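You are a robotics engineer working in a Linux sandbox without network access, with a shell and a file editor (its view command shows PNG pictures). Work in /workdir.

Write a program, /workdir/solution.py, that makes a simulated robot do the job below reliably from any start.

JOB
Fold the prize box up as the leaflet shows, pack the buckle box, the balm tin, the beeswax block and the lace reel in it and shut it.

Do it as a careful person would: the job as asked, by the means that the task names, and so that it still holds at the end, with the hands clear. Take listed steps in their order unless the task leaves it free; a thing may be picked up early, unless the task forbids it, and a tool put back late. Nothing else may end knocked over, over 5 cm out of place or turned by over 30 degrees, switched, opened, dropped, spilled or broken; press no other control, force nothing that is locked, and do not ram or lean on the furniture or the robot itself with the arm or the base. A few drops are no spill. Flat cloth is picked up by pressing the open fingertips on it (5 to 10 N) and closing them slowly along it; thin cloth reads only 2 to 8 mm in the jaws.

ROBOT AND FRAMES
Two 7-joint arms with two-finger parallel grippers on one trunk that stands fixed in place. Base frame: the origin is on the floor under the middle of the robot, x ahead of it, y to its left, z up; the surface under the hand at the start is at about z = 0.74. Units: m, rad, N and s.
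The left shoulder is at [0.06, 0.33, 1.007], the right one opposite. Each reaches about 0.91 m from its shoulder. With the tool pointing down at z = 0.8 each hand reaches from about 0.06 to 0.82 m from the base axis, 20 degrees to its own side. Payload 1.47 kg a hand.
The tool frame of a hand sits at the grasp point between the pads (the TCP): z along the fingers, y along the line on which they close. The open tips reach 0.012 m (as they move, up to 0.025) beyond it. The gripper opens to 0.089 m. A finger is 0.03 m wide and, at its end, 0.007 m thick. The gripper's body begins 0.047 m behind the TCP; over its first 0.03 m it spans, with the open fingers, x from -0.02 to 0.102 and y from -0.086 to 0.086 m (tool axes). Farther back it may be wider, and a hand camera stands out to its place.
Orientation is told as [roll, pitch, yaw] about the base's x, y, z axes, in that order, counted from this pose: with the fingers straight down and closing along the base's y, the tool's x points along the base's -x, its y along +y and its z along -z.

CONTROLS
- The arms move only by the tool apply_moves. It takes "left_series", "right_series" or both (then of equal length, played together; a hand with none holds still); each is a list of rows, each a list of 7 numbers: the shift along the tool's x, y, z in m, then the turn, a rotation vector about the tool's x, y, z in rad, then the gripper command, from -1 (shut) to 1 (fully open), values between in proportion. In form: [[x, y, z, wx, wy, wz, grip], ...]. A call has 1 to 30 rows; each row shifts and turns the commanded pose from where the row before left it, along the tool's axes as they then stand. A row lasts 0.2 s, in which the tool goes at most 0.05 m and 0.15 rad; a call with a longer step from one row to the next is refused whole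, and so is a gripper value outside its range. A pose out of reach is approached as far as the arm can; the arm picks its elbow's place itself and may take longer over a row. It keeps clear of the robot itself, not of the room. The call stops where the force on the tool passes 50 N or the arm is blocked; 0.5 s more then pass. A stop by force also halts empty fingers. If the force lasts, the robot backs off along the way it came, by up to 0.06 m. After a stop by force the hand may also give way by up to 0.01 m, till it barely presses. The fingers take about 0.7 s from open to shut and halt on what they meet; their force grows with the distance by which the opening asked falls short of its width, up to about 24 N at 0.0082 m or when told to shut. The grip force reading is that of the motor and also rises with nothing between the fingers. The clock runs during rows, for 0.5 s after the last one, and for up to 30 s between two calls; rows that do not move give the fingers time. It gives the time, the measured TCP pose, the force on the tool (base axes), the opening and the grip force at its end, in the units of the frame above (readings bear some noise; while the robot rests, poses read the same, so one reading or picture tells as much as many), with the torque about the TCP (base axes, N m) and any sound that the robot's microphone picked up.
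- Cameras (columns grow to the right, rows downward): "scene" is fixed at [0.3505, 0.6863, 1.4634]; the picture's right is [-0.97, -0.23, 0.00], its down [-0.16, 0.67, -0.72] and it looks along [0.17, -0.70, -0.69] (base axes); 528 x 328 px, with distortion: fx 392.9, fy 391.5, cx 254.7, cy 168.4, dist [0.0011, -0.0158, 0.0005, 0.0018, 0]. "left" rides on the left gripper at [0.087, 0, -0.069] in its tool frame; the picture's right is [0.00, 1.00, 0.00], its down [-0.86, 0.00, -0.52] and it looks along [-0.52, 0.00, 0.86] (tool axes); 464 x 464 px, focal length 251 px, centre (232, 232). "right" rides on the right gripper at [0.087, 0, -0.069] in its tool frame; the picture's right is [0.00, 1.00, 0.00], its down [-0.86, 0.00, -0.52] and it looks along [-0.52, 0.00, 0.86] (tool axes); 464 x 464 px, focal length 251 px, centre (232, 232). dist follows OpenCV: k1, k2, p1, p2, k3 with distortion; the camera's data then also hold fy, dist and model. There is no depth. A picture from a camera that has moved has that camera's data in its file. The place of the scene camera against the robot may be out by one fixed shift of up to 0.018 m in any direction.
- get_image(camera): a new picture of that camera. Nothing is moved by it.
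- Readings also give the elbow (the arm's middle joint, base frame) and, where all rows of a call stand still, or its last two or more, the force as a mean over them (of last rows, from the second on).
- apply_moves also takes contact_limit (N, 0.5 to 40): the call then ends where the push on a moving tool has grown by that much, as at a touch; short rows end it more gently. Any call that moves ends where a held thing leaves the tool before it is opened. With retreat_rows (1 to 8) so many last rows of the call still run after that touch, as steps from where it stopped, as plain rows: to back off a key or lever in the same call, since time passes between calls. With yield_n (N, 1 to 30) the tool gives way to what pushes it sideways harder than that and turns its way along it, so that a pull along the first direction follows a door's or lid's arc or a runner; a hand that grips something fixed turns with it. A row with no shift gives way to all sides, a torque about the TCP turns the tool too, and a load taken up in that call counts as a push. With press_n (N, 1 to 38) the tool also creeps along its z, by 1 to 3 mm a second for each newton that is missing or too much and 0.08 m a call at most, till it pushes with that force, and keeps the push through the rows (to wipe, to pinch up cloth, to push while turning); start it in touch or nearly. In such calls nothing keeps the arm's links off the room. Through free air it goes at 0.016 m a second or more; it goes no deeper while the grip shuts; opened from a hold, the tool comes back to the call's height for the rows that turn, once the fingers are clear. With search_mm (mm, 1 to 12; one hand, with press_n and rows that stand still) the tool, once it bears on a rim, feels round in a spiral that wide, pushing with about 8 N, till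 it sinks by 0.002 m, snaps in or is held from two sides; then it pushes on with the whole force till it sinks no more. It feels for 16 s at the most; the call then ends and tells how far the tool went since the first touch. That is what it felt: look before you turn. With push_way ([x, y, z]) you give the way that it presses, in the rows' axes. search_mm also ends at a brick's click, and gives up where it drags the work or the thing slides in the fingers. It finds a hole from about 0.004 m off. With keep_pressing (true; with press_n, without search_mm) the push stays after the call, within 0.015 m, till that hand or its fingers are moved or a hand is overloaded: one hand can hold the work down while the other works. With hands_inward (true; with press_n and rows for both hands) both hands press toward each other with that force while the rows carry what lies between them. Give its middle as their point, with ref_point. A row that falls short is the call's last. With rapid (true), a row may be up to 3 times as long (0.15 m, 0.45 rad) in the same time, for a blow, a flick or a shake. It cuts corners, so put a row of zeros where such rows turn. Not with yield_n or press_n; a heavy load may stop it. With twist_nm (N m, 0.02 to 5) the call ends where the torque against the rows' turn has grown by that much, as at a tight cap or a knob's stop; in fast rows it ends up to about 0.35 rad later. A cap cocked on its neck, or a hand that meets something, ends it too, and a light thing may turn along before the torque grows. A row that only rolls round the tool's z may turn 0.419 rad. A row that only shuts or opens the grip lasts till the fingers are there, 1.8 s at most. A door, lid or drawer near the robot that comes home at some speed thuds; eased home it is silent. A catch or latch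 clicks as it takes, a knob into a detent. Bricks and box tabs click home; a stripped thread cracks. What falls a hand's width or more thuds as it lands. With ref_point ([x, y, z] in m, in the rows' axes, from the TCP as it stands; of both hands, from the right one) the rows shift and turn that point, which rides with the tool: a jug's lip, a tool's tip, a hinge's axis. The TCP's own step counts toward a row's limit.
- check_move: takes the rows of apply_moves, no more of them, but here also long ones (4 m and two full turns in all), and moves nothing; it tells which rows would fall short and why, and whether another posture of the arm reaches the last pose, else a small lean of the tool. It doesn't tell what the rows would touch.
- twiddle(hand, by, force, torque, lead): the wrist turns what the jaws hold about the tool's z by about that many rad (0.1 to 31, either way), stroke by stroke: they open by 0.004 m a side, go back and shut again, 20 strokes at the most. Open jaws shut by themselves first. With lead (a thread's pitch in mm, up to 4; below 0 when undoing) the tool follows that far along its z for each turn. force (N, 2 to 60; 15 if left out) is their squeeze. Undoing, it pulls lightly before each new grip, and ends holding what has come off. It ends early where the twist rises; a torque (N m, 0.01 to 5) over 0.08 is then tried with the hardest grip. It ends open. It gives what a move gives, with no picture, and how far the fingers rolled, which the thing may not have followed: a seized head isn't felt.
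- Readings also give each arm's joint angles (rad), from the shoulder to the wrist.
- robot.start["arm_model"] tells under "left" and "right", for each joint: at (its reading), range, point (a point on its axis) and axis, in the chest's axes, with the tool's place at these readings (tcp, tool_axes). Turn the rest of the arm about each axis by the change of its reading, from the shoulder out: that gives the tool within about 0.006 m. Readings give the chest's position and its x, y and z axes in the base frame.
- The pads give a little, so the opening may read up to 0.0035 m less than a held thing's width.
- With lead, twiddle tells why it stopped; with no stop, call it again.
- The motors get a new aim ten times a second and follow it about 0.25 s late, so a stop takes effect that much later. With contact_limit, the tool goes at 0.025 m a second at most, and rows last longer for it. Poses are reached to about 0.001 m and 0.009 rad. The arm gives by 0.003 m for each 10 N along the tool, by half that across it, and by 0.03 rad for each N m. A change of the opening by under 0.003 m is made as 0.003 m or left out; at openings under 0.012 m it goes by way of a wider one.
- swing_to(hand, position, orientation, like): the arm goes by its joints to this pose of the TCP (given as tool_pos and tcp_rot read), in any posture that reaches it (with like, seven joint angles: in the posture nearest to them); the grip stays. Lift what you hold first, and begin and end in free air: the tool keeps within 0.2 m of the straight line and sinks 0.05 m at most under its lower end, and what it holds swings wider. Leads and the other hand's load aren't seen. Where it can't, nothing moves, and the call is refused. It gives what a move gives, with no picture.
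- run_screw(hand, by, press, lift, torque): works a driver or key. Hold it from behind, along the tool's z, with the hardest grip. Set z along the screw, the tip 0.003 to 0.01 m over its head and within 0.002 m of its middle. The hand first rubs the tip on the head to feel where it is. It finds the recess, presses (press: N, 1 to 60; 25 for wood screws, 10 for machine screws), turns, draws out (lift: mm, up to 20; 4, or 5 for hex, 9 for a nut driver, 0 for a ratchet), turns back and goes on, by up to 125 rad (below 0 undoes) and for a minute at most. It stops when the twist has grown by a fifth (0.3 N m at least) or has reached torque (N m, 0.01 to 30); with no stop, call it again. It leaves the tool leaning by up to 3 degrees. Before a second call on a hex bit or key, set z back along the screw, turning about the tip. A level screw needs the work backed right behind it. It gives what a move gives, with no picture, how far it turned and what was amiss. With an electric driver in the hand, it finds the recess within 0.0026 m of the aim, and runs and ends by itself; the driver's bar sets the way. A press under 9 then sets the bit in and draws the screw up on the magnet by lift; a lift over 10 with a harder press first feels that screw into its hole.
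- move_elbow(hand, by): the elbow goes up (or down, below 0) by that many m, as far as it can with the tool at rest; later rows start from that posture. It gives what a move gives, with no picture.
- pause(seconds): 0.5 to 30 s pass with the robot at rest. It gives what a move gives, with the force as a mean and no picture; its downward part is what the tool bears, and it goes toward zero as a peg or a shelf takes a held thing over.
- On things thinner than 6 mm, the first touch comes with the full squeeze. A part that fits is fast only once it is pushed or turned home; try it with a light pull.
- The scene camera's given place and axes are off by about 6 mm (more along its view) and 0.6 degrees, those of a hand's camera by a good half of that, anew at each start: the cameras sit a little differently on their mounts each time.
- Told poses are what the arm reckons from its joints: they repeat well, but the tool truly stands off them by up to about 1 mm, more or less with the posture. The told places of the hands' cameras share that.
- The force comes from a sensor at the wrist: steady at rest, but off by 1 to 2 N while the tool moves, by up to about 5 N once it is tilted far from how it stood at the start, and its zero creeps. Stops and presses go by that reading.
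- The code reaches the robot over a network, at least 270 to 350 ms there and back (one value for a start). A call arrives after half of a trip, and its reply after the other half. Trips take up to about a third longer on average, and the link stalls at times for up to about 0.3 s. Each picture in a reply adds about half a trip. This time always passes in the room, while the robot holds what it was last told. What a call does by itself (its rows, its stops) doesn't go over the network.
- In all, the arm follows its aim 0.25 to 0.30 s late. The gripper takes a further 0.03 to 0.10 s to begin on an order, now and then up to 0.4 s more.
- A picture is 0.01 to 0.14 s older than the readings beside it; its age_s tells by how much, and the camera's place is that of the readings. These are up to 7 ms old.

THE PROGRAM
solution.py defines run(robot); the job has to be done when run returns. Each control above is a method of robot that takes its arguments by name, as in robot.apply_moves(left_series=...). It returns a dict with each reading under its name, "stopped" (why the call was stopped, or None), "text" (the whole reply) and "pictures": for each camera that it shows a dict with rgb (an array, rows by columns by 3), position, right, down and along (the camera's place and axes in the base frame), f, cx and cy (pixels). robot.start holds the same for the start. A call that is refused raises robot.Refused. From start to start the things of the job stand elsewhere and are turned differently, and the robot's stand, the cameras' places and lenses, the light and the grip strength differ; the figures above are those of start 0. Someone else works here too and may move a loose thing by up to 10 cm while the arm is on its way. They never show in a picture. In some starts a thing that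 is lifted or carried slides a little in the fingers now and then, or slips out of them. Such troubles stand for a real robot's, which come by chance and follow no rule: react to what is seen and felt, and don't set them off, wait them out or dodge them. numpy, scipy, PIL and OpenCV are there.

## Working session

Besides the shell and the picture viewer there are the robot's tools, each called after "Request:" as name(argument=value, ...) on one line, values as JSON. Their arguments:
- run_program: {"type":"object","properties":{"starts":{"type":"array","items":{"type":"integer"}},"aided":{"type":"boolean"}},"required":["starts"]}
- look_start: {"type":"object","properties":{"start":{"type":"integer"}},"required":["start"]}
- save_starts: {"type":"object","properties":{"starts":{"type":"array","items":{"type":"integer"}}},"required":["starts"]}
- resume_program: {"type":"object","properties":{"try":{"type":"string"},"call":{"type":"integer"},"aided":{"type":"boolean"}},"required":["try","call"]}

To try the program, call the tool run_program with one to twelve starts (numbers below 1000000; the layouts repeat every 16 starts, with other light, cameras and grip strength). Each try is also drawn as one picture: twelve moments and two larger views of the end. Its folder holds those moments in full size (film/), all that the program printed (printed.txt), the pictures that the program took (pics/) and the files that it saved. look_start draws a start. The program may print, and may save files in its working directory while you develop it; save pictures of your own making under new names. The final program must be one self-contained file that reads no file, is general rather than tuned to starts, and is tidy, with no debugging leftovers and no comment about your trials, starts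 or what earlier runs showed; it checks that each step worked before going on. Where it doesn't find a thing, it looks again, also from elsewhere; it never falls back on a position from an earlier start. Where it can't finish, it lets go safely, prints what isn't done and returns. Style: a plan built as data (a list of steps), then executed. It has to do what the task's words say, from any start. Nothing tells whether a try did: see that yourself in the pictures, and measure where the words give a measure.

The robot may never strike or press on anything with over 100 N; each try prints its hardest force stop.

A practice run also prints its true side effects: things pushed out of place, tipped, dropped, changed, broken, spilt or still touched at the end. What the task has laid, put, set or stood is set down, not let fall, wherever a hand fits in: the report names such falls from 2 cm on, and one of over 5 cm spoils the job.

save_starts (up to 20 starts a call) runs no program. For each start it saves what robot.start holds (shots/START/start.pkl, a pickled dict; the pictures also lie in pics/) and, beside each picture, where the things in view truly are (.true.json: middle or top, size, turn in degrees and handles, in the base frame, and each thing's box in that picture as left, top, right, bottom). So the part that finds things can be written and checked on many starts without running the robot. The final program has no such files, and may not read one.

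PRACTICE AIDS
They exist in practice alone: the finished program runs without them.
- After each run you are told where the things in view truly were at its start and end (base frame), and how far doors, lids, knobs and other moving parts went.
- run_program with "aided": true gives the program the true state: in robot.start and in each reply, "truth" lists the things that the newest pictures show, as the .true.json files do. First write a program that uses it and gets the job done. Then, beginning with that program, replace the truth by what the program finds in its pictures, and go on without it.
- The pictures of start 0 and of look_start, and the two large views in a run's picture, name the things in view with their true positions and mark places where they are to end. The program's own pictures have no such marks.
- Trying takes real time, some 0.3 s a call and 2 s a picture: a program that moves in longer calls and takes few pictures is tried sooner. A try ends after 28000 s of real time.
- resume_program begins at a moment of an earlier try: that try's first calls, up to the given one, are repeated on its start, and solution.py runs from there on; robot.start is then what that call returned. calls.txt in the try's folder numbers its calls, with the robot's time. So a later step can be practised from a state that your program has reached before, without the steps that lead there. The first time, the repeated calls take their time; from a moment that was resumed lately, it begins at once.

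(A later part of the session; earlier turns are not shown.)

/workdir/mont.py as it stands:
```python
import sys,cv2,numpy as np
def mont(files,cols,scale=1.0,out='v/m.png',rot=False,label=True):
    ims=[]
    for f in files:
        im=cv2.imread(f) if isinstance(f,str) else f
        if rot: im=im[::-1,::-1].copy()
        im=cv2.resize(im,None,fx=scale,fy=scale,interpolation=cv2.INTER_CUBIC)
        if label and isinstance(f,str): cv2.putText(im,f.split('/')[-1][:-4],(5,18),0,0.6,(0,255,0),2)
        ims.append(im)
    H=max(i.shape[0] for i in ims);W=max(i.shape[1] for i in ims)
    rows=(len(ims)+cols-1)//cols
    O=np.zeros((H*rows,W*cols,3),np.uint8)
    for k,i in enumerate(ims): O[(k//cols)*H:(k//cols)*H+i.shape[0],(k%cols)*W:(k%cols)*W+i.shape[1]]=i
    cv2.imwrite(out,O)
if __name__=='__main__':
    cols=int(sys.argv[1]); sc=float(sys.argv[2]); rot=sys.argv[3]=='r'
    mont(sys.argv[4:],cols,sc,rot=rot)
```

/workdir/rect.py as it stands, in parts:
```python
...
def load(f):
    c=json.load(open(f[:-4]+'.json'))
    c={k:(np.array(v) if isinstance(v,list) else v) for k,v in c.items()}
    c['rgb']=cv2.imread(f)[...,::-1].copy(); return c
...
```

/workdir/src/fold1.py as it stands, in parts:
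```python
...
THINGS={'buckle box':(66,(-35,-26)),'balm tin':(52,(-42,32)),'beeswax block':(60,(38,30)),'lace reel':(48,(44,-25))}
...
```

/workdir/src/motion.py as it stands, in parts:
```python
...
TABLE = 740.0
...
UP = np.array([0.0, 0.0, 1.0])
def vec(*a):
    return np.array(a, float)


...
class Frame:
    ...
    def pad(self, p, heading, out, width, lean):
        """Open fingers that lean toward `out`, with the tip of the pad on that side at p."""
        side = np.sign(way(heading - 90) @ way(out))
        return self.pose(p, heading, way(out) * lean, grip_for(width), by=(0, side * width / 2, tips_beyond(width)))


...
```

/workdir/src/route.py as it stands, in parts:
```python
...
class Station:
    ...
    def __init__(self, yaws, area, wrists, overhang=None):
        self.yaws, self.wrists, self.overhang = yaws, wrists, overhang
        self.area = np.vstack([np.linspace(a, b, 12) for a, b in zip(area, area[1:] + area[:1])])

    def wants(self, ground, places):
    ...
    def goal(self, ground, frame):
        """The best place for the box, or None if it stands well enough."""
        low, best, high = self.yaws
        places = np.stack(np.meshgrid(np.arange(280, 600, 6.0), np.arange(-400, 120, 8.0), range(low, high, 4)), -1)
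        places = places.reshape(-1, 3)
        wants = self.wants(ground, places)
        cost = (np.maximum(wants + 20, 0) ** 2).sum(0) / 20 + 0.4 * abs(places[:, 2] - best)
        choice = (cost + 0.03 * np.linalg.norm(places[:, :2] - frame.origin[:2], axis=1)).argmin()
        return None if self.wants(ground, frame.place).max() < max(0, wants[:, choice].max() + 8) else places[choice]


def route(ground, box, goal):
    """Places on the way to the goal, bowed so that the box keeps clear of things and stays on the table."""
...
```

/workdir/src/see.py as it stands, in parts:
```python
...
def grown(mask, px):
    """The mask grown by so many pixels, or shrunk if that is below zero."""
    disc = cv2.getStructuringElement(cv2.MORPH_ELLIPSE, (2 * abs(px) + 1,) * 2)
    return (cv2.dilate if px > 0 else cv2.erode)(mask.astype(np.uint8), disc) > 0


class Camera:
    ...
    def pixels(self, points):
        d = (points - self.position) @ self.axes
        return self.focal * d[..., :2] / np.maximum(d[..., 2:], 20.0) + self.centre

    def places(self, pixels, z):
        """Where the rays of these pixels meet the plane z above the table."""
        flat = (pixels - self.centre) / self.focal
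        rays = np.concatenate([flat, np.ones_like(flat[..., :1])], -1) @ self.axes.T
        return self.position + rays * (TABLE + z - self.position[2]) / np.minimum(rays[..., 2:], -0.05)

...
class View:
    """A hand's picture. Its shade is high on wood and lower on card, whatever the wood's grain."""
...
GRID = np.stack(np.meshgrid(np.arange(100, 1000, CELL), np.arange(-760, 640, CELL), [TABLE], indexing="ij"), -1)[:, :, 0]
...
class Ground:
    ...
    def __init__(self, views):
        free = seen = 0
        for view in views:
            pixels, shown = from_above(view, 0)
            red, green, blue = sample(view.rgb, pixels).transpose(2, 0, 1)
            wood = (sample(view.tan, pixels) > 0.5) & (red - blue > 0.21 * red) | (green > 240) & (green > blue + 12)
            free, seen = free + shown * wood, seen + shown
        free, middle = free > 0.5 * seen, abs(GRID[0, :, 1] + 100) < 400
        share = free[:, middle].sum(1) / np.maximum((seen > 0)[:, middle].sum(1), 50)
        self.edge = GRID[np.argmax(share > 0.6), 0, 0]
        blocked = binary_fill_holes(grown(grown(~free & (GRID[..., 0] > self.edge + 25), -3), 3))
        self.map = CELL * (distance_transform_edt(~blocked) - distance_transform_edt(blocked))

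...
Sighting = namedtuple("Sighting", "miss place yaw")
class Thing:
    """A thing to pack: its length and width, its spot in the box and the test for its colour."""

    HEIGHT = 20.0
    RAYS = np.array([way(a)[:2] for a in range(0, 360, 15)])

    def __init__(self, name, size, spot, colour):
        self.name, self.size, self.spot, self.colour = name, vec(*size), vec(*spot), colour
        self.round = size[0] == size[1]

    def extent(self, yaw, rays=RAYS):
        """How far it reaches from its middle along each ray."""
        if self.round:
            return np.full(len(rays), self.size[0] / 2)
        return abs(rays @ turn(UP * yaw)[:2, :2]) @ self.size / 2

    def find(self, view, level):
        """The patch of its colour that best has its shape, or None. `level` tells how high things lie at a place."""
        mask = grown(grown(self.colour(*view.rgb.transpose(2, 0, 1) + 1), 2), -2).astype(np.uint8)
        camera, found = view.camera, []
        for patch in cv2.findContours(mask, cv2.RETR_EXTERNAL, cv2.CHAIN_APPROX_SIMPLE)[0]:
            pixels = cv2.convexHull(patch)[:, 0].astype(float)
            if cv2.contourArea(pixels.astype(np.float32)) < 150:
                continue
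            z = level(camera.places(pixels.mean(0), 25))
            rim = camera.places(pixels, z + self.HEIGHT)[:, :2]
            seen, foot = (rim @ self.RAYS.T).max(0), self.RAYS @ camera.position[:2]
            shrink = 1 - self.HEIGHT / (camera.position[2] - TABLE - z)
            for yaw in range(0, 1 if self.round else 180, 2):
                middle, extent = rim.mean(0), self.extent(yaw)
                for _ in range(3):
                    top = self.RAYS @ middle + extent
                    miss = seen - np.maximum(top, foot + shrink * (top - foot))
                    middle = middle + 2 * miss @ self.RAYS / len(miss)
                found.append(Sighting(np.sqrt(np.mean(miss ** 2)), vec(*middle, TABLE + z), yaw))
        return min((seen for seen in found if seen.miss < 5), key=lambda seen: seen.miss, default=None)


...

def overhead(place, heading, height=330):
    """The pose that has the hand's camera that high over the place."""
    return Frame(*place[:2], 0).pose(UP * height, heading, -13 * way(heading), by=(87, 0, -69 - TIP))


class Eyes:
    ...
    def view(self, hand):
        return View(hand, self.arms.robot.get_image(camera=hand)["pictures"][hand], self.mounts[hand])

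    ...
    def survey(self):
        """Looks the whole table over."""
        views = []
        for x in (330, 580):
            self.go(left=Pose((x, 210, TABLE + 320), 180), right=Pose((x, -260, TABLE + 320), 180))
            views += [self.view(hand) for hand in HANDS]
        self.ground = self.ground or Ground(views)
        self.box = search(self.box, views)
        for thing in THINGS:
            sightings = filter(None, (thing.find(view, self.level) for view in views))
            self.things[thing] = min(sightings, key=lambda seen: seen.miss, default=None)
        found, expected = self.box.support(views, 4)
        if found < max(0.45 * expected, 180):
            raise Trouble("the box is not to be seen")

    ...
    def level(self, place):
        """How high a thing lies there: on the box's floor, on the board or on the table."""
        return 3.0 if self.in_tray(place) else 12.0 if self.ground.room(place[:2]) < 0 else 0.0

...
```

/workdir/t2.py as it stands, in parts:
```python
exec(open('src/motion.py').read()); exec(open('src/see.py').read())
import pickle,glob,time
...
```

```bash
    def fold(self, panel, hand, heading, hinge, length, push, holder, top, seconds):
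        """Turns a lying panel up with the open fingers, then bends it over to `top` so that it stays standing."""
        frame, out, hinge = self.frame, PANELS[panel][2], vec(*hinge, 0)

        def pad(p, width=50, lean=4.5):
            return frame.pad(p, heading, out, width, lean)

        def under(angle, r, width=50):
            lean = np.interp(angle, [0, 5, 15, 72, 110], [4.5, 9, 16, 18, 24])
            return pad(skin(hinge, out, (r, angle))[0], width, lean)

        if self.angle(panel) < 40:
            shift, bite = self.catch(hand, pad, hinge + length * way(out) - UP, out, push, holder, self.angle(panel) < 10)
            hinge, r = hinge + shift * way(out), length - 12
            self.move({hand: at(5, *[under(a, length - np.interp(a, [45, 72], [bite, 4]))
                                     for a in (2, 5, 10, 15, 20, 30, 40, 50, 60, 72)], under(76, r))})
            self.move({hand: at(8, *[under(a, r, np.interp(a, [80, 120], [50, 26])) for a in (85, 95, 105, 115)])
                       + at(10, under(100, r + 6, 26), under(85, length + 3, 26), under(80, length + 15, 26))})
            self.move({hand: at(10, self.arms.pose[hand].but(grip=-1))})
        else:
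            self.hold(OTHER[hand], *holder)
        self.crease(hand, heading, hinge, out, length - 10, top, seconds)

    def crease(self, hand, heading, hinge, out, r, top, seconds):
        """Bends a panel over with the shut fingers till their reading shows that it is at `top`, and keeps it there."""
        frame, angles = self.frame, np.arange(60, 180, 0.25)

        def behind(angle, off=0):
            return frame.touch(*skin(hinge, out, (r, angle), off=off), heading,
                               way(out) * np.interp(angle, [90, 160], [22, 8]))

        def reached():
            pose = self.arms.measured(hand)
            nose = frame.local(pose.tip + NOSE @ pose.axes.T) - hinge - 1.5 * UP
            return np.interp(-1.2, [min(nose @ (sin(a) * way(out) - cos(a) * UP)) for a in angles], angles)

        aim = top + 4
        self.move({hand: self.travel(hand, behind(38, 6), 62) + at(20, behind(38, 6))})
        self.move({hand: at(10, *map(behind, np.linspace(50, top - 12, 8))) + at(3, behind(aim))})
        for _ in range(5):
            self.arms.pause(2)
            short = top - reached()
            self.felt(aim, top - short)
            if short < 1.5:
                break
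            aim += min(4, 0.7 * short)
            self.move({hand: at(2, behind(aim))})
        self.arms.pause(seconds)
        self.move({hand: at(12, *map(behind, np.linspace(top, 64, 8)[1:])) + at(20, behind(55, 6), behind(55, 6).at_height(75))})

    def further(self, panel, goal, first):
        """How far to bend a panel for it to rest at the goal: `first` at first, then more by what is lacking."""
        before = self.eyes.bent.get(panel)
        top = before + 1.2 * (goal - self.angle(panel)) if before and self.angle(panel) > 55 else before or first
        self.eyes.bent[panel] = min(top, 172)
        return self.eyes.bent[panel]

    def raise_side(self, hand):
        s, panel = SIGN[hand], hand + " side"
        self.fold(panel, hand, ACROSS[hand], (91.5 * s, 0), 49, 11, ((-20 * s, 0), (-22 * s, 0, 0), ALONG[OTHER[hand]], 18),
                  self.further(panel, 91, 152), 6)
        self.expect({panel: 91})

    def turn_ears(self, hand):
        """Sweeps both ears of a side round, from outside, with the shut fingers upright."""
        s, frame = SIGN[hand], self.frame

        def behind(end, angle, off=0):
            along, normal = vec(-s * sin(angle), end * cos(angle), 0), vec(s * cos(angle), end * sin(angle), 0)
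            p = 36 * along + np.clip(3 * normal, -1, 1) * (SIDE, 13, 0)
            p += normal * (abs(normal) @ (SIDE, 13, 0) + 1.5 + off - p @ normal)
            return frame.pose(p + (92 * s, 73.2 * end, 14), ALONG[hand])

        ears = {end: hand + name for end, name in ((1, " back ear"), (-1, " front ear")) if self.angle(hand + name) < EARS}
        self.hold(OTHER[hand], (-30 * s, 0), (-18 * s, 0, 0), ALONG[OTHER[hand]], 12,
                  **{hand: self.travel(hand, behind(max(ears), -35, 14))})
        for end, ear in ears.items():
            self.move({hand: self.travel(hand, behind(end, -35, 14)) + at(25, behind(end, -35, 14))})
            self.move({hand: at(12, *[behind(end, a) for a in np.linspace(-35, 152, 14)])})
            self.arms.pause(3)
            self.move({hand: at(20, *[behind(end, a) for a in (130, 110, 90, 70, 60)]) + at(30, behind(end, 60).at_height(75))})
            self.eyes.box = self.eyes.box.folded({ear: 83})

    def square(self):
        """Nudges both sides upright, since their ears drag on the card."""
        def beside(hand, angle, off=0):
            return self.frame.touch(*skin((91.5 * SIGN[hand], 0), OUT[hand], (40, angle), off=off), ALONG[hand],
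                                    14 * way(OUT[hand]))

        self.move({h: self.travel(h, beside(h, 60, 8)) + at(25, beside(h, 60, 8)) for h in HANDS})
        self.move({h: at(6, beside(h, 75), *[beside(h, 90)] * 3) for h in HANDS})
        self.move({h: at(10, beside(h, 70, 4)) + at(25, beside(h, 70, 4).at_height(80)) for h in HANDS})

    def lift_front(self, holder):
        """Takes the front by its edge, which overhangs the table, stands it up and starts the fold at its top."""
        frame = self.frame

        def pad(p, width=56):
            return frame.pad(p, ALONG["right"], 270, width, 13)

        shift, _ = self.catch("right", pad, vec(0, -178, -3), 270, 7, holder, self.angle("front wall") < 6)
        hinge = (0, -76 - shift)

        def outer(wall, top, inner, r):
            return skin(hinge, 270, (49, wall), (6.7, top), (r, inner))[0]

        self.move({"right": at(6, *[pad(outer(wall, bend, bend, 46) - 3 * vec(0, -cos(wall), 1 + sin(wall)))
                                    for wall, bend in ((3, 3), (8, 7), (14, 10), (25, 11), (40, 11), (55, 11))])})
        self.move({"right": at(8, pad(outer(68, 6, 5, 36)), pad(outer(82, 6, 5, 36), 50))})
        self.move({"right": at(6, *[pad(outer(*k, 36), 40) for k in ((90, 8, 7), (92, 20, 10), (92, 35, 9), (92, 50, 8))])})
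        self.arms.pause(1)
        self.move({"right": at(12, *[pad(outer(*k), 40) for k in ((80, 35, 3, 38), (60, 25, 2, 42), (52, 22, 2, 60))])})
        self.move({"right": at(10, self.arms.pose["right"].but(grip=-1))})
        self.expect({"front wall": 52, "wall top": 25})
        return hinge

    def lock_front(self):
        """Rolls the front over the ears and down inside, and pushes it home till its tabs click into the base."""
        arms, frame, back = self.arms, self.frame, self.frame.axes[:, 1]
        holder = (5, 48), 27 * way(135), 495, 30
        self.square()
        if self.angle("front wall") < 30:
            hinge = self.lift_front(holder)
        else:
            hinge = FRONT
            self.hold("left", *holder)

        def on(wall, top, inner, r=35, off=0):
            lean = np.interp(wall + top + inner, [100, 180, 220], [16, 4, -2])
            return frame.touch(*skin(hinge, 270, (49, wall), (6.7, top), (r, inner), off=off), 270, lean * way(270))

        first, held = on(46, 15, 0, off=6), arms.pose["left"]
        self.move({"right": self.travel("right", first, 125) + at(20, first)})
        self.move({"right": at(5, *[on(*k) for k in ((65, 28, 3), (85, 36, 6), (90, 50, 8), (90, 80, 10), (90, 90, 35),
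                                                     (90, 90, 55, 42), (90, 90, 66, 44))])})
        for i in range(16):
            push, (_, y, z) = arms.force("right") @ back, frame.local(arms.measured("right").tip)
            if push > 36 or y < hinge[1] + 23 or "click" in arms.reply["text"]:
                break
            self.move({"right": at(3, arms.pose["right"].moved(-3 * back + UP * (0.7 * np.clip(5 + 0.45 * i - z, -3, 3) - 0.3))),
                       "left": at(3, held.moved(0.35 * max(0, push - 3) * back))})
        for _ in range(4):
            if "click" not in arms.reply["text"]:
                self.move({"right": at(3, arms.pose["right"].moved(-2.5 * UP))})
        self.move({"right": at(3, arms.measured("right").moved(8 * back + 2 * UP)), "left": at(1, held)})
        seat = frame.pose((0, -73, 0), 270)
        self.move({"right": at(20, arms.pose["right"].at_height(65).but(lean=(0, 0, 0)), seat.at_height(65), seat.at_height(56))})
        self.move({"right": at(2, *[seat.at_height(43)] * 4) + at(20, seat.at_height(80))})
        self.eyes.box, self.eyes.loose = self.eyes.box.folded(LOCKED), []

    def behind_lid(self, wall, lid, off=0, end=144.5, r=120):
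        """Shut fingers against the outside of the lid: a wedge under its end while it is low, else on its face."""
        lean = (0, np.interp(wall + lid, [50, 100, 170], [38, 25, 12]), 0)
        if wall + lid < 52:
            return self.frame.pose(skin(BACK, 90, (49.5, wall), (end, lid))[0] + (0, off, 0), 180, lean,
                                   by=(0, -13, -np.interp(wall + lid, [6, 14], [8, 23])))
        return self.frame.touch(*skin(BACK, 90, (49.5, wall), (r, lid), off=off), 180, lean)

    def raise_back(self):
        """Tips the tray against the held back wall, so that the lid comes off the table, and pushes that upright."""
        arms, frame = self.arms, self.frame
        end, r = (144.5, 120) if self.angle("flap") > 45 else (183, 165)

        def tipped(angle):
            wall, normal = skin(BACK, 270, (149.7, angle), off=-18.5)
            return frame.pose(wall, ALONG["left"], (0, angle, 0))

        def behind(wall, lid, off=0):
            return self.behind_lid(wall, lid, off, end, r)

        self.pinch(right=self.travel("right", frame.pose((0, 200, 0), 180, (0, 36, 0))))
        self.hold("right", (0, 110), (0, 36, 0), 180, 10)
        self.move({"left": at(8, *map(tipped, (5, 10, 15, 20, 30, 38)))}, laden=True)
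        arms.pause(2)
        self.move({"left": at(15, *map(tipped, (30, 20, 10, 4, 0)))}, laden=True)
        self.move({"right": at(20, arms.pose["right"].moved(-110 * arms.pose["right"].axes[:, 2]))})
        self.move({"right": self.travel("right", behind(4, 0, 22), 120) + at(25, behind(4, 0, 22))})
        self.move({"right": at(12, *[behind(wall, min(wall / 15, 5)) for wall in (4, 9, 14, 25, 35, 45, 55, 65, 75, 85, 90)])})
        arms.pause(1)
        self.move({"right": at(25, *[behind(wall, 3) for wall in (70, 55, 40, 30)], behind(30, 5, 25),
                               behind(30, 5, 25).at_height(235))})
        self.expect({"back wall": 34})
        self.unpinch()

    def lay_back(self):
        """Presses the lid down again, so that its wings and flap can be folded on the table."""
        def inside(wall, off=0):
            point, normal = skin(BACK, 90, (159.5, wall), off=-3 - off)
            return self.frame.touch(point, -normal, 180, (0, -10, 0))

        self.pinch(right=self.travel("right", inside(60, 5), 235))
        self.move({"right": at(25, inside(60, 5)) + at(15, *map(inside, (50, 40, 30, 20, 10, 4))) + at(3, inside(0, -1))})
        self.arms.pause(8)
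        self.move({"right": at(20, inside(0, 140))})
        self.expect({"back wall": 6})
        self.unpinch()

    def raise_wing(self, hand):
        s, panel = SIGN[hand], hand + " wing"
        self.fold(panel, hand, ACROSS[hand], (87 * s, 212), 39, 14, ((-20 * s, 205), (-22 * s, 0, 0), ALONG[OTHER[hand]], 18),
                  self.further(panel, 94, 155), 6)
        self.expect({panel: 93})

    def raise_flap(self):
        self.fold("flap", "right", 180, (0, 269), 40, 14, ((0, 190), (0, -24, 0), ALONG["left"], 18),
                  self.further("flap", 70, 125), 2)
        self.expect({"flap": 70})

    def grasps(self, thing, seen):
        """Ways to take the thing, as (cost, heading, lean, whether the jaws close along its length)."""
        out = outward("left", seen.place)
        for quarter in range(4):
            heading = out if thing.round else wrap(seen.yaw + 90 + 90 * quarter, out)
            leans = [lean for lean in range(0, 28, 2)
                     if stretch("left", seen.place[None, :2] - WRIST * sin(lean) * way(heading)[:2]) < 0]
            if leans and abs(heading - 360) < 115:
                yield leans[0] + 12 * (quarter % 2) + 0.01 * abs(heading - 400), heading, leans[0], quarter % 2 == 0

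    def free_spot(self, thing, lengthwise):
        """The thing's spot in the box, or the nearest that leaves room for it and the fingers."""
        spots = np.stack(np.meshgrid(np.arange(-60, 61), np.arange(-40, 46)), -1).reshape(-1, 2)
        body = thing.size / 2
        jaws = vec(body[0] + 14, SIDE) if lengthwise else vec(SIDE, body[1] + 14)
        gaps = [((82, 64) - body - abs(spots - (0, 4))).min(1), ((87, 68) - jaws - abs(spots - (0, 2))).min(1)]
        for other, seen in self.eyes.things.items():
            if other is not thing and seen and self.eyes.in_tray(seen.place):
                apart = abs(spots - self.frame.local(seen.place)[:2]) - other.extent(seen.yaw - self.frame.yaw, np.eye(2))
                gaps += [(apart - body).max(1), (apart - jaws).max(1)]
        return spots[(np.minimum(np.min(gaps, 0), 4) - 0.02 * np.linalg.norm(spots - thing.spot, axis=1)).argmax()]

    def set_down(self, pose, width):
        """Lowers the held thing till it bears and lets it go; gives False, still holding, if it bears too high."""
        self.move({"left": self.travel("left", pose, 72) + at(15, pose.moved(24 * UP))}, laden=True)
        self.move({"left": at(4, pose.moved(-3 * UP))}, laden=True, contact_limit=3)
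        if self.arms.measured("left").tip[2] > pose.tip[2] + 14:
            return False
        pose = self.arms.pose["left"].but(grip=grip_for(width + 7))
        self.move({"left": at(3, pose, pose, pose) + at(20, pose.at_height(90))})
        return True

    def pack(self, thing):
        arms, eyes = self.arms, self.eyes
        seen = eyes.seek(thing)
        for _ in range(3):
            _, heading, lean, lengthwise = min(self.grasps(thing, seen), default=(None,) * 4)
            if heading is None:
                raise Trouble("the " + thing.name + " is out of reach")
            width = thing.size[0 if lengthwise else 1]

            def around(place, heading, opening):
                return Frame(*place[:2], 0).pose(UP * (place[2] - TABLE + 4 + SIDE * sin(lean)), heading, -lean * way(heading),
                                                 grip_for(opening), by=(0, 0, tips_beyond(width)))

            pick = around(seen.place, heading, width + 7 if eyes.in_tray(seen.place) else min(88, width + 24))
            self.move({"left": self.travel("left", pick, 72)})
            before, seen = seen, thing.find(eyes.view("left"), eyes.level)
            self.felt(*(seen.place - before.place)[:2] if seen else (99,), seen and seen.miss)
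            if seen and np.linalg.norm(seen.place - before.place) < 7:
                break
            eyes.things[thing] = seen or before
            seen = eyes.seek(thing)
        else:
            raise Trouble("the " + thing.name + " is not where it was seen")
        self.move({"left": at(15, pick.moved(26 * UP))})
        if not self.move({"left": at(5, pick)}, contact_limit=6):
            raise Trouble("the fingers met something on their way down")
        pick = pick.but(grip=grip_for(width - 10))
        self.move({"left": at(5, pick.but(grip=grip_for(width + 5)), pick, pick, pick)})
        if abs(arms.width("left") - width) > 5:
            raise Trouble("the " + thing.name + " is not between the fingers")
        spot = self.frame.point((*self.free_spot(thing, lengthwise), 3))
        if not self.set_down(around(spot, self.frame.yaw + (630 if lengthwise else 540), width - 10), width):
            self.set_down(pick, width)
            raise Trouble("the " + thing.name + " did not go down into the box")

    def shut(self):
        """The right hand brings the lid over; the left steadies the box and tucks the flap in behind the front wall."""
        arms, frame = self.arms, self.frame

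        def front(z, off=0, y=-78):
            return frame.touch((0, y - off, z), vec(0, -1, 0), 630, (0, -25, 0))

        def flap(lid, fold, r=31, off=0):
            return frame.touch(*skin(BACK, 90, (49.5, 90), (143, lid), (r, fold), off=off), 630, (0, -25, 0))

        def lid(wall, fold):
            return self.behind_lid(wall, fold, r=np.interp(fold, [10, 50], [120, 75]))

        first = self.behind_lid(min(30, self.angle("back wall") - 3), 2, 20)
        self.move({"right": self.travel("right", first, 215) + at(25, first),
                   "left": self.travel("left", front(40, 8), 90) + at(25, front(40, 8)) + at(4, front(40, 0.5))})
        self.move({"right": at(12, *[lid(*k) for k in ((32, 2), (45, 4), (60, 6), (75, 8), (88, 8), (91, 15), (92, 22),
                                                       (92, 30), (92, 38), (92, 46), (91, 54), (90, 62))])})
        ready = flap(62, 55, 31, 6)
        self.move({"left": at(12, front(40, 32), front(40, 32).at_height(ready.tip[2] - TABLE + 3), ready)})
        for tucks in (((62, 65), (62, 78)), ((62, 90), (63, 100)), ((66, 104, 29), (70, 104, 25))):
            self.move({"left": at(4, *[flap(*k) for k in tucks]), "right": at(3, lid(90, tucks[-1][0]))})
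        self.move({"right": at(2, lid(90, 78)), "left": at(3, front(67, 0, -64))})
        self.move({"left": at(6, front(67, 14), front(46, 14), front(46, 0.5))})
        self.move({"right": at(2, lid(90, 84), lid(90, 88), lid(90, 91.5))})
        arms.pause(6)
        self.move({"right": at(4, arms.pose["right"].moved(20 * UP)), "left": at(6, front(46, 15))})
        self.expect({"back wall": 88, "lid": 91})

    def let_go(self):
        """Opens the fingers a little where they hold something, and draws both hands back along their tools."""
        arms = self.arms
        if arms.width("left") > 25 and arms.pose["left"].grip < grip_for(arms.width("left") - 4):
            self.move({"left": at(5, arms.pose["left"].at_height(0))}, laden=True, contact_limit=3)
        poses = {hand: arms.measured(hand) for hand in HANDS}
        for hand, pose in poses.items():
            if pose.grip < grip_for(arms.width(hand) - 1):
                poses[hand] = pose.but(grip=min(1.0, grip_for(arms.width(hand) + 16)))
        self.move({hand: at(3, pose, pose, pose) + at(10, pose.moved(-pose.axes[:, 2] * max(0, TABLE + 90 - pose.tip[2])))
                   for hand, pose in poses.items()})
E
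cat >> src/route.py <<'E'
E
python - <<'E'
s=open('/workdir/src/route.py').read()
s=s.replace('''FRONT_NEAR =''','''def paced(places):
    """The same way in even steps, one for each row."""
    steps = abs(np.diff(places, axis=0))
    gone = np.hstack([0, np.cumsum(np.hypot(*steps[:, :2].T) + 3.3 * steps[:, 2] + 1e-6)])
    marks = np.linspace(0, gone[-1], int(gone[-1] / 15) + 2)[1:]
    return np.transpose([np.interp(marks, gone, column) for column in places.T])


FRONT_NEAR =''',1)
open('/workdir/src/route.py','w').write(s)
E
cat > src/job.py <<'E'


EARS = 55       # an ear turned this far is pushed the rest of the way by its wall
LOCKED = dict.fromkeys(["front wall", "wall top", "inner wall", "left side", "right side", "left front ear",
                        "right front ear"], 90)
Step = namedtuple("Step", "name station act done states")


def fold_step(name, station, act, wanted, tried=range(0, 126, 5)):
    """A step that is done when the panels rest within the wanted angles."""
    return Step(name, station, act, lambda eyes: all(low <= eyes.box.angles[panel] <= high
                                                     for panel, (low, high) in wanted.items()),
                [[{panel: angle} for angle in tried] for panel in wanted])


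def pack_step(thing):
    def packed(eyes):
        seen, frame = eyes.things[thing], eyes.box.frame
        return seen and np.all(abs(frame.local(seen.place)[:2] - (0, 4)) + thing.extent(seen.yaw - frame.yaw, np.eye(2))
                               < (85, 67))

    return Step("pack the " + thing.name, LID_RIGHT, lambda hands: hands.pack(thing), packed, [])


PLAN = [
    *[fold_step(f"fold up the {h} side", FRONT_NEAR, lambda hands, h=h: hands.raise_side(h), {h + " side": (84, 110)})
      for h in ("right", "left")],
    *[fold_step(f"turn in the {h} ears", FRONT_NEAR, lambda hands, h=h: hands.turn_ears(h),
                {h + " front ear": (EARS, 110), h + " back ear": (EARS, 110)}, (0, 15, 30, 45, 83)) for h in HANDS],
    Step("roll the front over and lock its tabs", FRONT_NEAR, Hands.lock_front,
         lambda eyes: eyes.box.angles["inner wall"] == 90,
         [[{"front wall": wall, "wall top": top, "inner wall": 0} for wall in range(0, 81, 8) for top in range(0, 81, 20)]]),
    fold_step("raise the back wall", LID_RIGHT, Hands.raise_back, {"back wall": (18, 90)}, range(0, 70, 3)),
    fold_step("lay the lid back", LID_RIGHT, Hands.lay_back, {"back wall": (-5, 13)}, range(0, 50, 3)),
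    *[fold_step(f"fold up the {h} wing", LID_FAR, lambda hands, h=h: hands.raise_wing(h), {h + " wing": (88, 115)})
      for h in ("right", "left")],
    fold_step("fold up the flap", LID_RIGHT, Hands.raise_flap, {"flap": (58, 100)}),
    fold_step("raise the lid", LID_RIGHT, Hands.raise_back, {"back wall": (18, 90)}, range(0, 70, 3)),
    *map(pack_step, THINGS),
    Step("shut the lid", LID_RIGHT, Hands.shut, lambda eyes: eyes.box.angles["back wall"] + eyes.box.angles["lid"] > 172,
         [[{"back wall": wall, "lid": lid} for wall in range(0, 91, 10) for lid in range(0, 91, 10)]]),
]


class Job:
    def __init__(self, robot):
        self.arms = Arms(robot)
        self.eyes = Eyes(self.arms)
        self.eyes.bent = {}
        self.hands = Hands(self.arms, self.eyes)
        self.calibrated = False

    def bring(self, station):
        """Slides the box to where the step can be done."""
        eyes = self.eyes
        for _ in range(5):
            goal = station.goal(eyes.ground, eyes.box.frame)
            if goal is None:
                return
            slide = self.hands.swing if eyes.box.angles["inner wall"] == 90 else self.hands.drag
            slide(route(eyes.ground, eyes.box, goal))
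            eyes.look()
        raise Trouble("the box does not come to its place")

    def do(self, step):
        """Tries the step till the pictures show it done."""
        eyes, sure = self.eyes, True
        for _ in range(5):
            try:
                if not sure:
                    self.hands.let_go()
                    eyes.look(step.states) if eyes.ground else None
                    if eyes.ground and step.done(eyes):
                        return True
                sure = False
                if not eyes.ground:
                    eyes.survey()
                self.bring(step.station)
                if not self.calibrated:
                    eyes.calibrate()
                    self.calibrated = True
                step.act(self.hands)
                eyes.look(step.states)
                if step.done(eyes):
                    return True
                sure = True
                print(step.name + ": not done yet")
            except (Trouble, self.arms.robot.Refused) as trouble:
                print(f"{step.name}: {trouble}")
        return False


def run(robot):
    job = Job(robot)
    for i, step in enumerate(PLAN):
        if not job.do(step):
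            print("Not done:", "; ".join(left.name for left in PLAN[i:]))
            break
E
cat > t3.py <<'E'
for f in ('motion','see','route','skills','job'): exec(open(f'src/{f}.py').read())
import pickle,glob,time
from mont import mont
np.set_printoptions(precision=0,suppress=True,linewidth=200)
ims=[]
for f in sorted(glob.glob('runs/047*/survey.pkl')):
    out,T=pickle.load(open(f,'rb')); TT={t['name']:t for o in out for t in o[4]}
    views=[View(c,p,np.zeros(6)) for c,p,*_ in out[:4]]; G=Ground(views); t=TT['prize box']
    box=Box(Frame(1000*t['centre'][0],1000*t['centre'][1],wrap(t['yaw'],-130)))
    E=Eyes(None); E.ground=G; E.box=box; o=f'{f[14:16]} edge {G.edge}'
    for th in THINGS:
        ss=[th.find(v,E.level) for v in views]; s=min(filter(None,ss),key=lambda s:s.miss,default=None)
        o+=f" | {sum(map(bool,ss))} "+(f"{s.miss:.1f} {s.place-1000*vec(*TT[th.name]['centre'])+10*UP} {0 if th.round else wrap(2*(s.yaw-TT[th.name]['yaw']))/2:.0f}" if s else '')
    print(o)
    a=0;w=1e-6
    for v in views:
        px,sh=from_above(v,0); a=a+sh[...,None]*sample(v.rgb,px); w=w+sh[...,None]
    im=(a/w).astype(np.uint8); im[G.map<0]=im[G.map<0]//2+np.array([0,120,0],np.uint8); im[int((G.edge-100)/4)]=(255,0,0); im=im.copy()
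    o='   '; t0=time.time()
    for st,col in ((FRONT_NEAR,(255,0,0)),(LID_RIGHT,(0,0,255)),(LID_FAR,(0,0,0)),(LID_RIGHT,(0,200,255))):
        g=st.goal(G,box.frame)
        if g is None: o+=' ok'; continue
        r=route(G,box,g); o+=f" {g} w{st.wants(G,g).max():.0f}/{st.wants(G,g).argmax()} room {G.room(placed(r,box.frame.local(box.marks())[::4,:2])).min():.0f} bow{r[12]-(r[0]+r[-1])/2};"
        box=Box(Frame(*g),LOCKED)
        cv2.polylines(im,[((placed(g,st.area)-GRID[0,0,:2])/4)[:,::-1].astype(np.int32)],True,col,1)
    print(o,round(time.time()-t0,1))
    ims.append(im[::-1,::-1,::-1].copy())
mont(ims,4,1.3,label=False)
E
python t3.py
```

```text
16 edge 272.0 | 1 3.8 [ 0. -3.  0.] 1 | 0  | 0  | 2 0.4 [ 1. -3.  0.] 0
    [406. -96. -90.] w-24/7 room 51 bow[0. 0. 0.]; [ 406.  -96. -180.] w-22/1 room 84 bow[0. 0. 0.]; [406. -96. -90.] w-33/0 room 84 bow[0. 0. 0.]; [ 406.  -96. -180.] w-22/1 room 84 bow[0. 0. 0.]; 1.0
17 edge 312.0 | 1 4.7 [-2.  1.  0.] -1 | 2 0.4 [ -1.   1. -12.] 0 | 0  | 1 0.5 [-1.  1.  0.] 0
    [ 448. -128.  -90.] w-20/0 room 18 bow[0. 0. 0.]; [ 442. -104. -180.] w-18/1 room 64 bow[0. 0. 0.]; [ 442. -104.  -90.] w-25/0 room 56 bow[0. 0. 0.]; [ 442. -104. -180.] w-18/1 room 56 bow[0. 0. 0.]; 1.1
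18 edge 272.0 | 1 3.0 [5. 0. 0.] 1 | 0  | 0  | 2 0.3 [ 4. -2.  0.] 0
    [ 406. -192.  -90.] w-24/7 room 60 bow[0. 0. 0.]; [ 406. -128. -180.] w-19/3 room 84 bow[0. 0. 0.]; [ 394. -184.  -90.] w-24/3 room 76 bow[0. 0. 0.]; [ 406. -128. -180.] w-19/3 room 76 bow[0. 0. 0.]; 1.1
19 edge 320.0 | 1 4.3 [ 4. -0.  0.] 0 | 1 2.5 [ 11.   0. -12.] 0 | 0  | 3 0.5 [ 4. -1.  0.] 0
    [ 454. -168.  -90.] w-23/3 room 72 bow[0. 0. 0.]; [ 454.  -96. -180.] w-16/0 room 53 bow[0. 0. 0.]; [ 430. -152.  -90.] w-12/3 room 51 bow[0. 0. 0.]; [ 454.  -96. -180.] w-16/0 room 51 bow[0. 0. 0.]; 1.0
20 edge 360.0 | 2 2.4 [-6.  1.  0.] 1 | 1 1.0 [ -4.   5. -12.] 0 | 0  | 2 0.3 [-5.  1.  0.] 0
    [496. -48. -90.] w-22/7 room 70 bow[0. 0. 0.]; [ 496.  -48. -180.] w-24/1 room 113 bow[0. 0. 0.]; [478. -40. -90.] w-21/3 room 101 bow[0. 0. 0.]; [ 490.  -40. -180.] w-18/1 room 101 bow[0. 0. 0.]; 1.0
21 edge 220.0 | 0  | 2 0.9 [ -1.  -1. -12.] 0 | 0  | 1 0.8 [-3. -4.  0.] 0
    [ 370. -160.  -90.] w-3/6 room 23 bow[0. 0. 0.]; [ 358. -152. -180.] w-21/3 room 104 bow[0. 0. 0.]; [ 358. -152.  -90.] w-42/1 room 96 bow[0. 0. 0.]; [ 358. -152. -180.] w-21/3 room 96 bow[0. 0. 0.]; 1.1
22 edge 220.0 | 1 3.9 [-2. -1.  0.] -2 | 2 2.1 [ 0. -2.  0.] 0 | 0  | 3 0.6 [-1.  2.  0.] 0
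    [ 364. -320.  -74.] w-6/6 room 36 bow[  0.   0. -20.]; [ 364. -176. -196.] w-15/3 room 40 bow[0. 0. 0.]; [364.  40. -90.] w-20/0 room -79 bow[ -40. -160.  -26.]; [ 364. -176. -196.] w-15/3 room -79 bow[ -40. -160.  -26.]; 1.2
23 edge 316.0 | 0  | 1 2.6 [  9.   5. -12.] 0 | 0  | 1 0.8 [ 2. -0.  0.] 0
    ok [ 448.  -96. -180.] w-20/1 room 31 bow[0. 0. 0.]; [ 430. -144.  -90.] w-16/0 room 68 bow[0. 0. 0.]; [ 448.  -96. -180.] w-20/1 room 68 bow[0. 0. 0.]; 1.1
```

```bash
cd /workdir; cat > t4.py <<'E'
for f in ('motion','see'): exec(open(f'src/{f}.py').read())
import pickle,glob
from mont import mont
ims=[[] for _ in range(8)]
for f in sorted(glob.glob('runs/047*/survey.pkl')):
    out,T=pickle.load(open(f,'rb')); TT={t['name']:t for o in out for t in o[4]}
    views=[View(c,p,np.zeros(6)) for c,p,*_ in out[:4] if c=='left']; o=f[14:16]
    for k,th in enumerate(THINGS):
        c=1000*vec(*TT[th.name]['centre'])+10*UP
        v=min(views,key=lambda v:np.linalg.norm(v.camera.pixels(c)-(232,180))); x,y=v.camera.pixels(c).astype(int)
        big=np.pad(v.rgb,((60,60),(60,60),(0,0))); cr=big[y+20:y+100,x+20:x+100]
        ims[2*k].append(cr[...,::-1].astype(np.uint8)); ims[2*k+1].append(np.dstack([th.colour(*cr.transpose(2,0,1)+1)*255]*3).astype(np.uint8))
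        o+=f" {np.median(cr[32:48,32:48].reshape(-1,3),0).astype(int)}"
    b=v.camera.pixels(1000*vec(*TT['small prize board']['centre'])).astype(int); print(o,'board',v.rgb[b[1],b[0]].astype(int))
mont(sum(ims,[]),8,1.6,label=False)
E
python t4.py
```

```text
16 [112 138 186] [235 168 156] [252 209  92] [ 87 135  87] board [164 174 182]
17 [109 130 168] [217 113  97] [252 230 129] [122 156 115] board [167 171 174]
18 [105 125 167] [189  89  75] [251 207  92] [ 83 121  84] board [144 154 162]
19 [116 134 179] [184  98  87] [244 193  86] [111 148 114] board [152 164 175]
20 [ 77 109 164] [189 103  89] [243 203  94] [ 73 121  79] board [148 164 175]
21 [107 121 169] [214 116 102] [253 210  91] [129 152 121] board [159 158 171]
22 [109 126 181] [194 104  96] [250 205 111] [103 140 108] board [157 162 182]
23 [ 99 110 147] [176  91  76] [235 167  64] [114 135 102] board [138 138 144]
```

View /workdir/v/m.png

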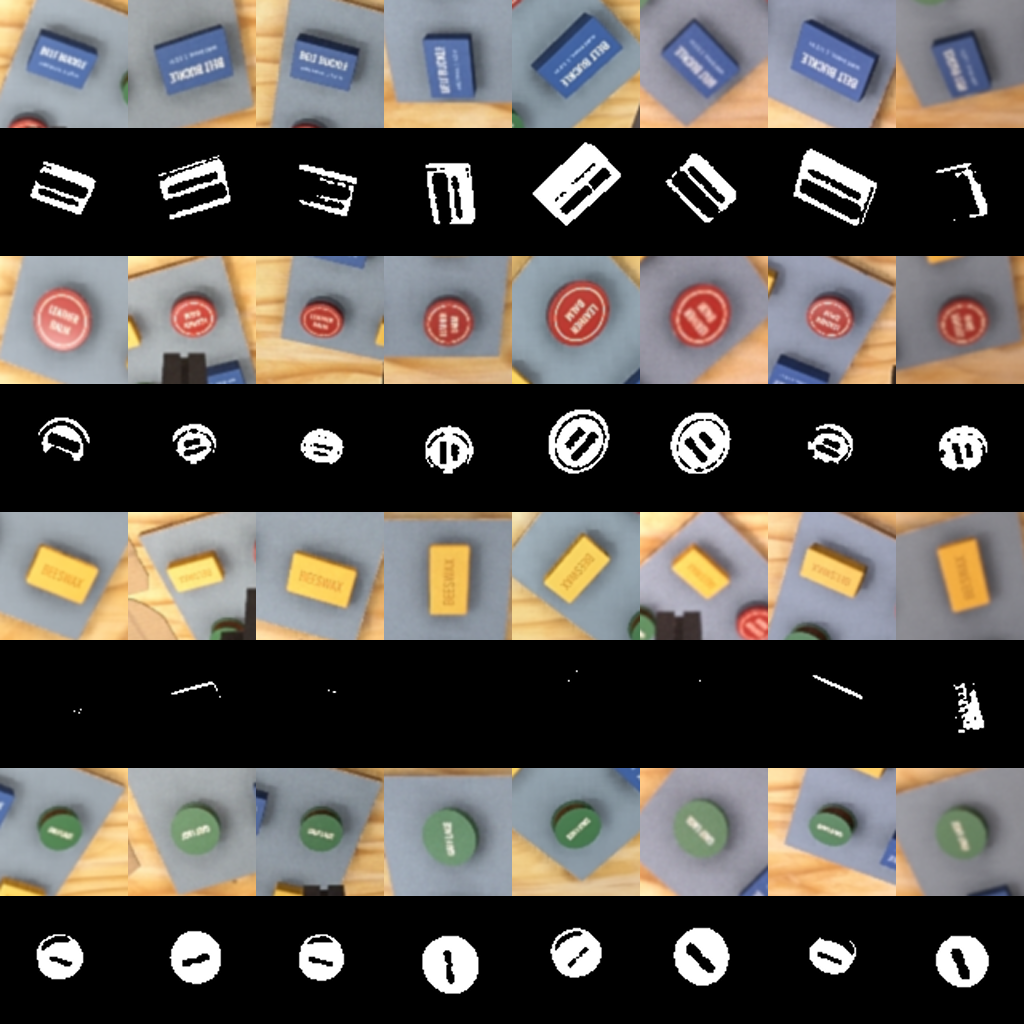

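```bash
cd /workdir; python - <<'E'
s=open('src/see.py').read()
a=s.index('    def find(self, view, level)'); b=s.index('def overhead')
s=s[:a]+'''    def match(self, pixels, camera, level):
        """The place and yaw at which its outline best meets that of these pixels."""
        z = level(camera.places(pixels.mean(0), 25))
        rim = camera.places(pixels, z + self.HEIGHT)[:, :2]
        seen, foot = (rim @ self.RAYS.T).max(0), self.RAYS @ camera.position[:2]
        shrink = 1 - self.HEIGHT / (camera.position[2] - TABLE - z)
        middles = np.tile(rim.mean(0), (len(self.extents), 1))
        for _ in range(4):
            top = middles @ self.RAYS.T + self.extents
            miss = seen - np.maximum(top, foot + shrink * (top - foot))
            middles += 2 * miss @ self.RAYS / len(self.RAYS)
        miss = np.sqrt(np.mean(miss ** 2, 1))
        return Sighting(miss.min(), vec(*middles[miss.argmin()], TABLE + z), float(miss.argmin()))

    def find(self, view, level):
        """The patch of its colour that best has its shape, or None. `level` tells how high things lie at a place."""
        score, found = self.colour(*view.rgb.transpose(2, 0, 1) + 4), []
        for least in (0.45, 0.65, 0.85):
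            mask = grown(grown(score > least, 1), -1).astype(np.uint8)
            for patch in cv2.findContours(mask, cv2.RETR_LIST, cv2.CHAIN_APPROX_SIMPLE)[0]:
                hull = cv2.convexHull(patch)
                if cv2.contourArea(hull) < 150 or cv2.contourArea(patch, oriented=True) > 0:
                    continue
                seen = self.match(hull[:, 0].astype(float), view.camera, level)
                if seen.miss < 4:
                    inside = cv2.fillConvexPoly(np.zeros_like(mask), hull, 1) > 0
                    contrast = np.percentile(score[inside], 70) - np.median(score[grown(inside, 6) & ~grown(inside, 2)])
                    if contrast > 0.3 + 0.05 * seen.miss:
                        found.append(seen._replace(miss=seen.miss + 4 * max(0, 0.6 - contrast)))
        return best_of(found)


def best_of(sightings):
    return min(filter(None, sightings), key=lambda seen: seen.miss, default=None)


THINGS = [Thing("buckle box", (66, 46), (-35, -26), lambda r, g, b: np.minimum(b - r, 2 * (b - g)) / b / 0.48),
          Thing("balm tin", (52, 52), (-42, 32), lambda r, g, b: np.minimum(r - 2 * g + b, r - b) / r / 0.4),
          Thing("beeswax block", (60, 36), (38, 30), lambda r, g, b: (np.minimum(r, g) - b) / g / 0.53),
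          Thing("lace reel", (48, 48), (44, -25), lambda r, g, b: (g - np.maximum(r, 0.97 * b)) / g / 0.17)]


'''+s[b:]
s=s.replace('''        self.round = size[0] == size[1]
''','''        self.round = size[0] == size[1]
        self.extents = np.array([self.extent(yaw) for yaw in range(180)])
''')
s=s.replace('''            sightings = filter(None, (thing.find(view, self.level) for view in views))
            self.things[thing] = min(sightings, key=lambda seen: seen.miss, default=None)
''','''            self.things[thing] = best_of(thing.find(view, self.level) for view in views)
''')
s=s.replace("its spot in the box and the test for its colour.","its spot in the box, and a score that is about 1 on its colour.")
s=s.replace('''        blocked = binary_fill_holes(grown(grown(~free & (GRID[..., 0] > self.edge + 25), -3), 3))
''','''        blocked = grown(grown(~free & (GRID[..., 0] > self.edge + 25), -2), 2)
        blocked = binary_fill_holes(grown(grown(blocked, 8), -8))
''')
open('src/see.py','w').write(s)
s=open('src/route.py').read()
s=s.replace('''        self.area = np.vstack([np.linspace(a, b, 12) for a, b in zip(area, area[1:] + area[:1])])
''','''        rim = np.vstack([np.linspace(a, b, 10, endpoint=False) for a, b in zip(area, area[1:] + area[:1])])
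        self.area = np.vstack([rim, 0.5 * rim[::5]])
''')
s=s.replace("0.03 * np.linalg.norm(places","0.05 * np.linalg.norm(places")
open('src/route.py','w').write(s)
E
python t3.py
```

```text
16 edge 272.0 | 2 0.7 [ 1. -3.  0.] 0 | 1 0.5 [-1. -3.  0.] 0 | 2 2.3 [-1. -3.  1.] 1 | 2 0.3 [ 1. -3.  0.] 0
    [412. -96. -90.] w-18/7 room 48 bow[0. 0. 0.]; [ 412.  -96. -180.] w-28/1 room 81 bow[0. 0. 0.]; [412. -96. -90.] w-32/0 room 81 bow[0. 0. 0.]; [ 412.  -96. -180.] w-28/1 room 81 bow[0. 0. 0.]; 1.0
17 edge 312.0 | 1 1.8 [-1.  1.  0.] 0 | 2 0.2 [-1.  1.  0.] 0 | 4 2.1 [-1.  1.  1.] 0 | 1 0.7 [-1.  1.  0.] 0
    [ 448. -128.  -90.] w-20/0 room 16 bow[0. 0. 0.]; [ 442. -104. -180.] w-18/1 room 64 bow[0. 0. 0.]; [ 442. -104.  -90.] w-26/3 room 56 bow[0. 0. 0.]; [ 442. -104. -180.] w-18/1 room 56 bow[0. 0. 0.]; 0.9
18 edge 272.0 | 2 1.7 [ 5. -1.  0.] 4 | 2 1.8 [ 4. -2.  0.] 0 | 1 2.3 [ 3. -1.  1.] 1 | 2 0.2 [ 4. -2.  0.] 0
    [ 412. -192.  -90.] w-18/7 room 60 bow[0. 0. 0.]; [ 406. -128. -180.] w-19/3 room 84 bow[0. 0. 0.]; [ 394. -184.  -90.] w-24/3 room 76 bow[0. 0. 0.]; [ 406. -128. -180.] w-19/3 room 76 bow[0. 0. 0.]; 1.0
19 edge 320.0 | 1 1.3 [ 5. -1.  0.] 1 | 1 1.7 [ 6. -0.  0.] 0 | 1 2.1 [ 4. -1.  1.] 0 | 3 0.5 [ 4. -1.  0.] 0
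    [ 460. -160.  -90.] w-18/7 room -4 bow[  0. -40.  19.]; [ 448.  -96. -180.] w-12/0 room -8 bow[  0. -20.  22.]; [ 436. -168.  -86.] w-13/1 room -8 bow[  0. -20.  24.]; [ 448.  -96. -180.] w-12/0 room -8 bow[  0. -20.  24.]; 0.9
20 edge 360.0 | 2 0.7 [-6.  2.  0.] 0 | 2 0.9 [-5.  2.  0.] 0 | 2 2.3 [-5. -0.  1.] 0 | 2 0.3 [-5.  1.  0.] 0
    [496. -48. -90.] w-22/7 room 70 bow[0. 0. 0.]; [ 496.  -48. -180.] w-24/1 room 113 bow[0. 0. 0.]; [478. -40. -90.] w-21/3 room 101 bow[0. 0. 0.]; [ 490.  -40. -180.] w-18/1 room 101 bow[0. 0. 0.]; 0.9
21 edge 220.0 | 1 1.6 [-2. -4.  0.] 2 | 2 0.7 [-3. -4.  0.] 0 | 2 1.6 [-3. -5.  1.] 0 | 1 0.4 [-3. -4.  0.] 0
    [ 370. -160.  -90.] w-3/6 room 16 bow[0. 0. 0.]; [ 364. -152. -180.] w-18/3 room 104 bow[0. 0. 0.]; [ 364. -152.  -90.] w-47/0 room 96 bow[0. 0. 0.]; [ 364. -152. -180.] w-18/3 room 96 bow[0. 0. 0.]; 0.9
22 edge 220.0 | 3 1.1 [-1. -1.  0.] 0 | 2 1.1 [-0. -2.  0.] 0 | 1 3.8 [-1. -2.  1.] -1 | 4 0.6 [-1.  2.  0.] 0
    [ 364. -328.  -74.] w-6/6 room 36 bow[  0.  20. -20.]; [ 364. -176. -196.] w-15/3 room 44 bow[0. 0. 0.]; [ 328. -280.  -90.] w-10/3 room 56 bow[0. 0. 0.]; [ 364. -176. -196.] w-15/3 room 56 bow[0. 0. 0.]; 1.0
23 edge 316.0 | 1 1.8 [ 4. -0.  0.] 1 | 1 1.2 [5. 3. 0.] 0 | 2 1.4 [-0.  2.  1.] -2 | 1 0.7 [ 2. -1.  0.] 0
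    ok [ 448.  -96. -180.] w-20/1 room 28 bow[0. 0. 0.]; [ 430. -144.  -90.] w-16/0 room 68 bow[0. 0. 0.]; [ 448.  -96. -180.] w-20/1 room 68 bow[0. 0. 0.]; 1.0
```

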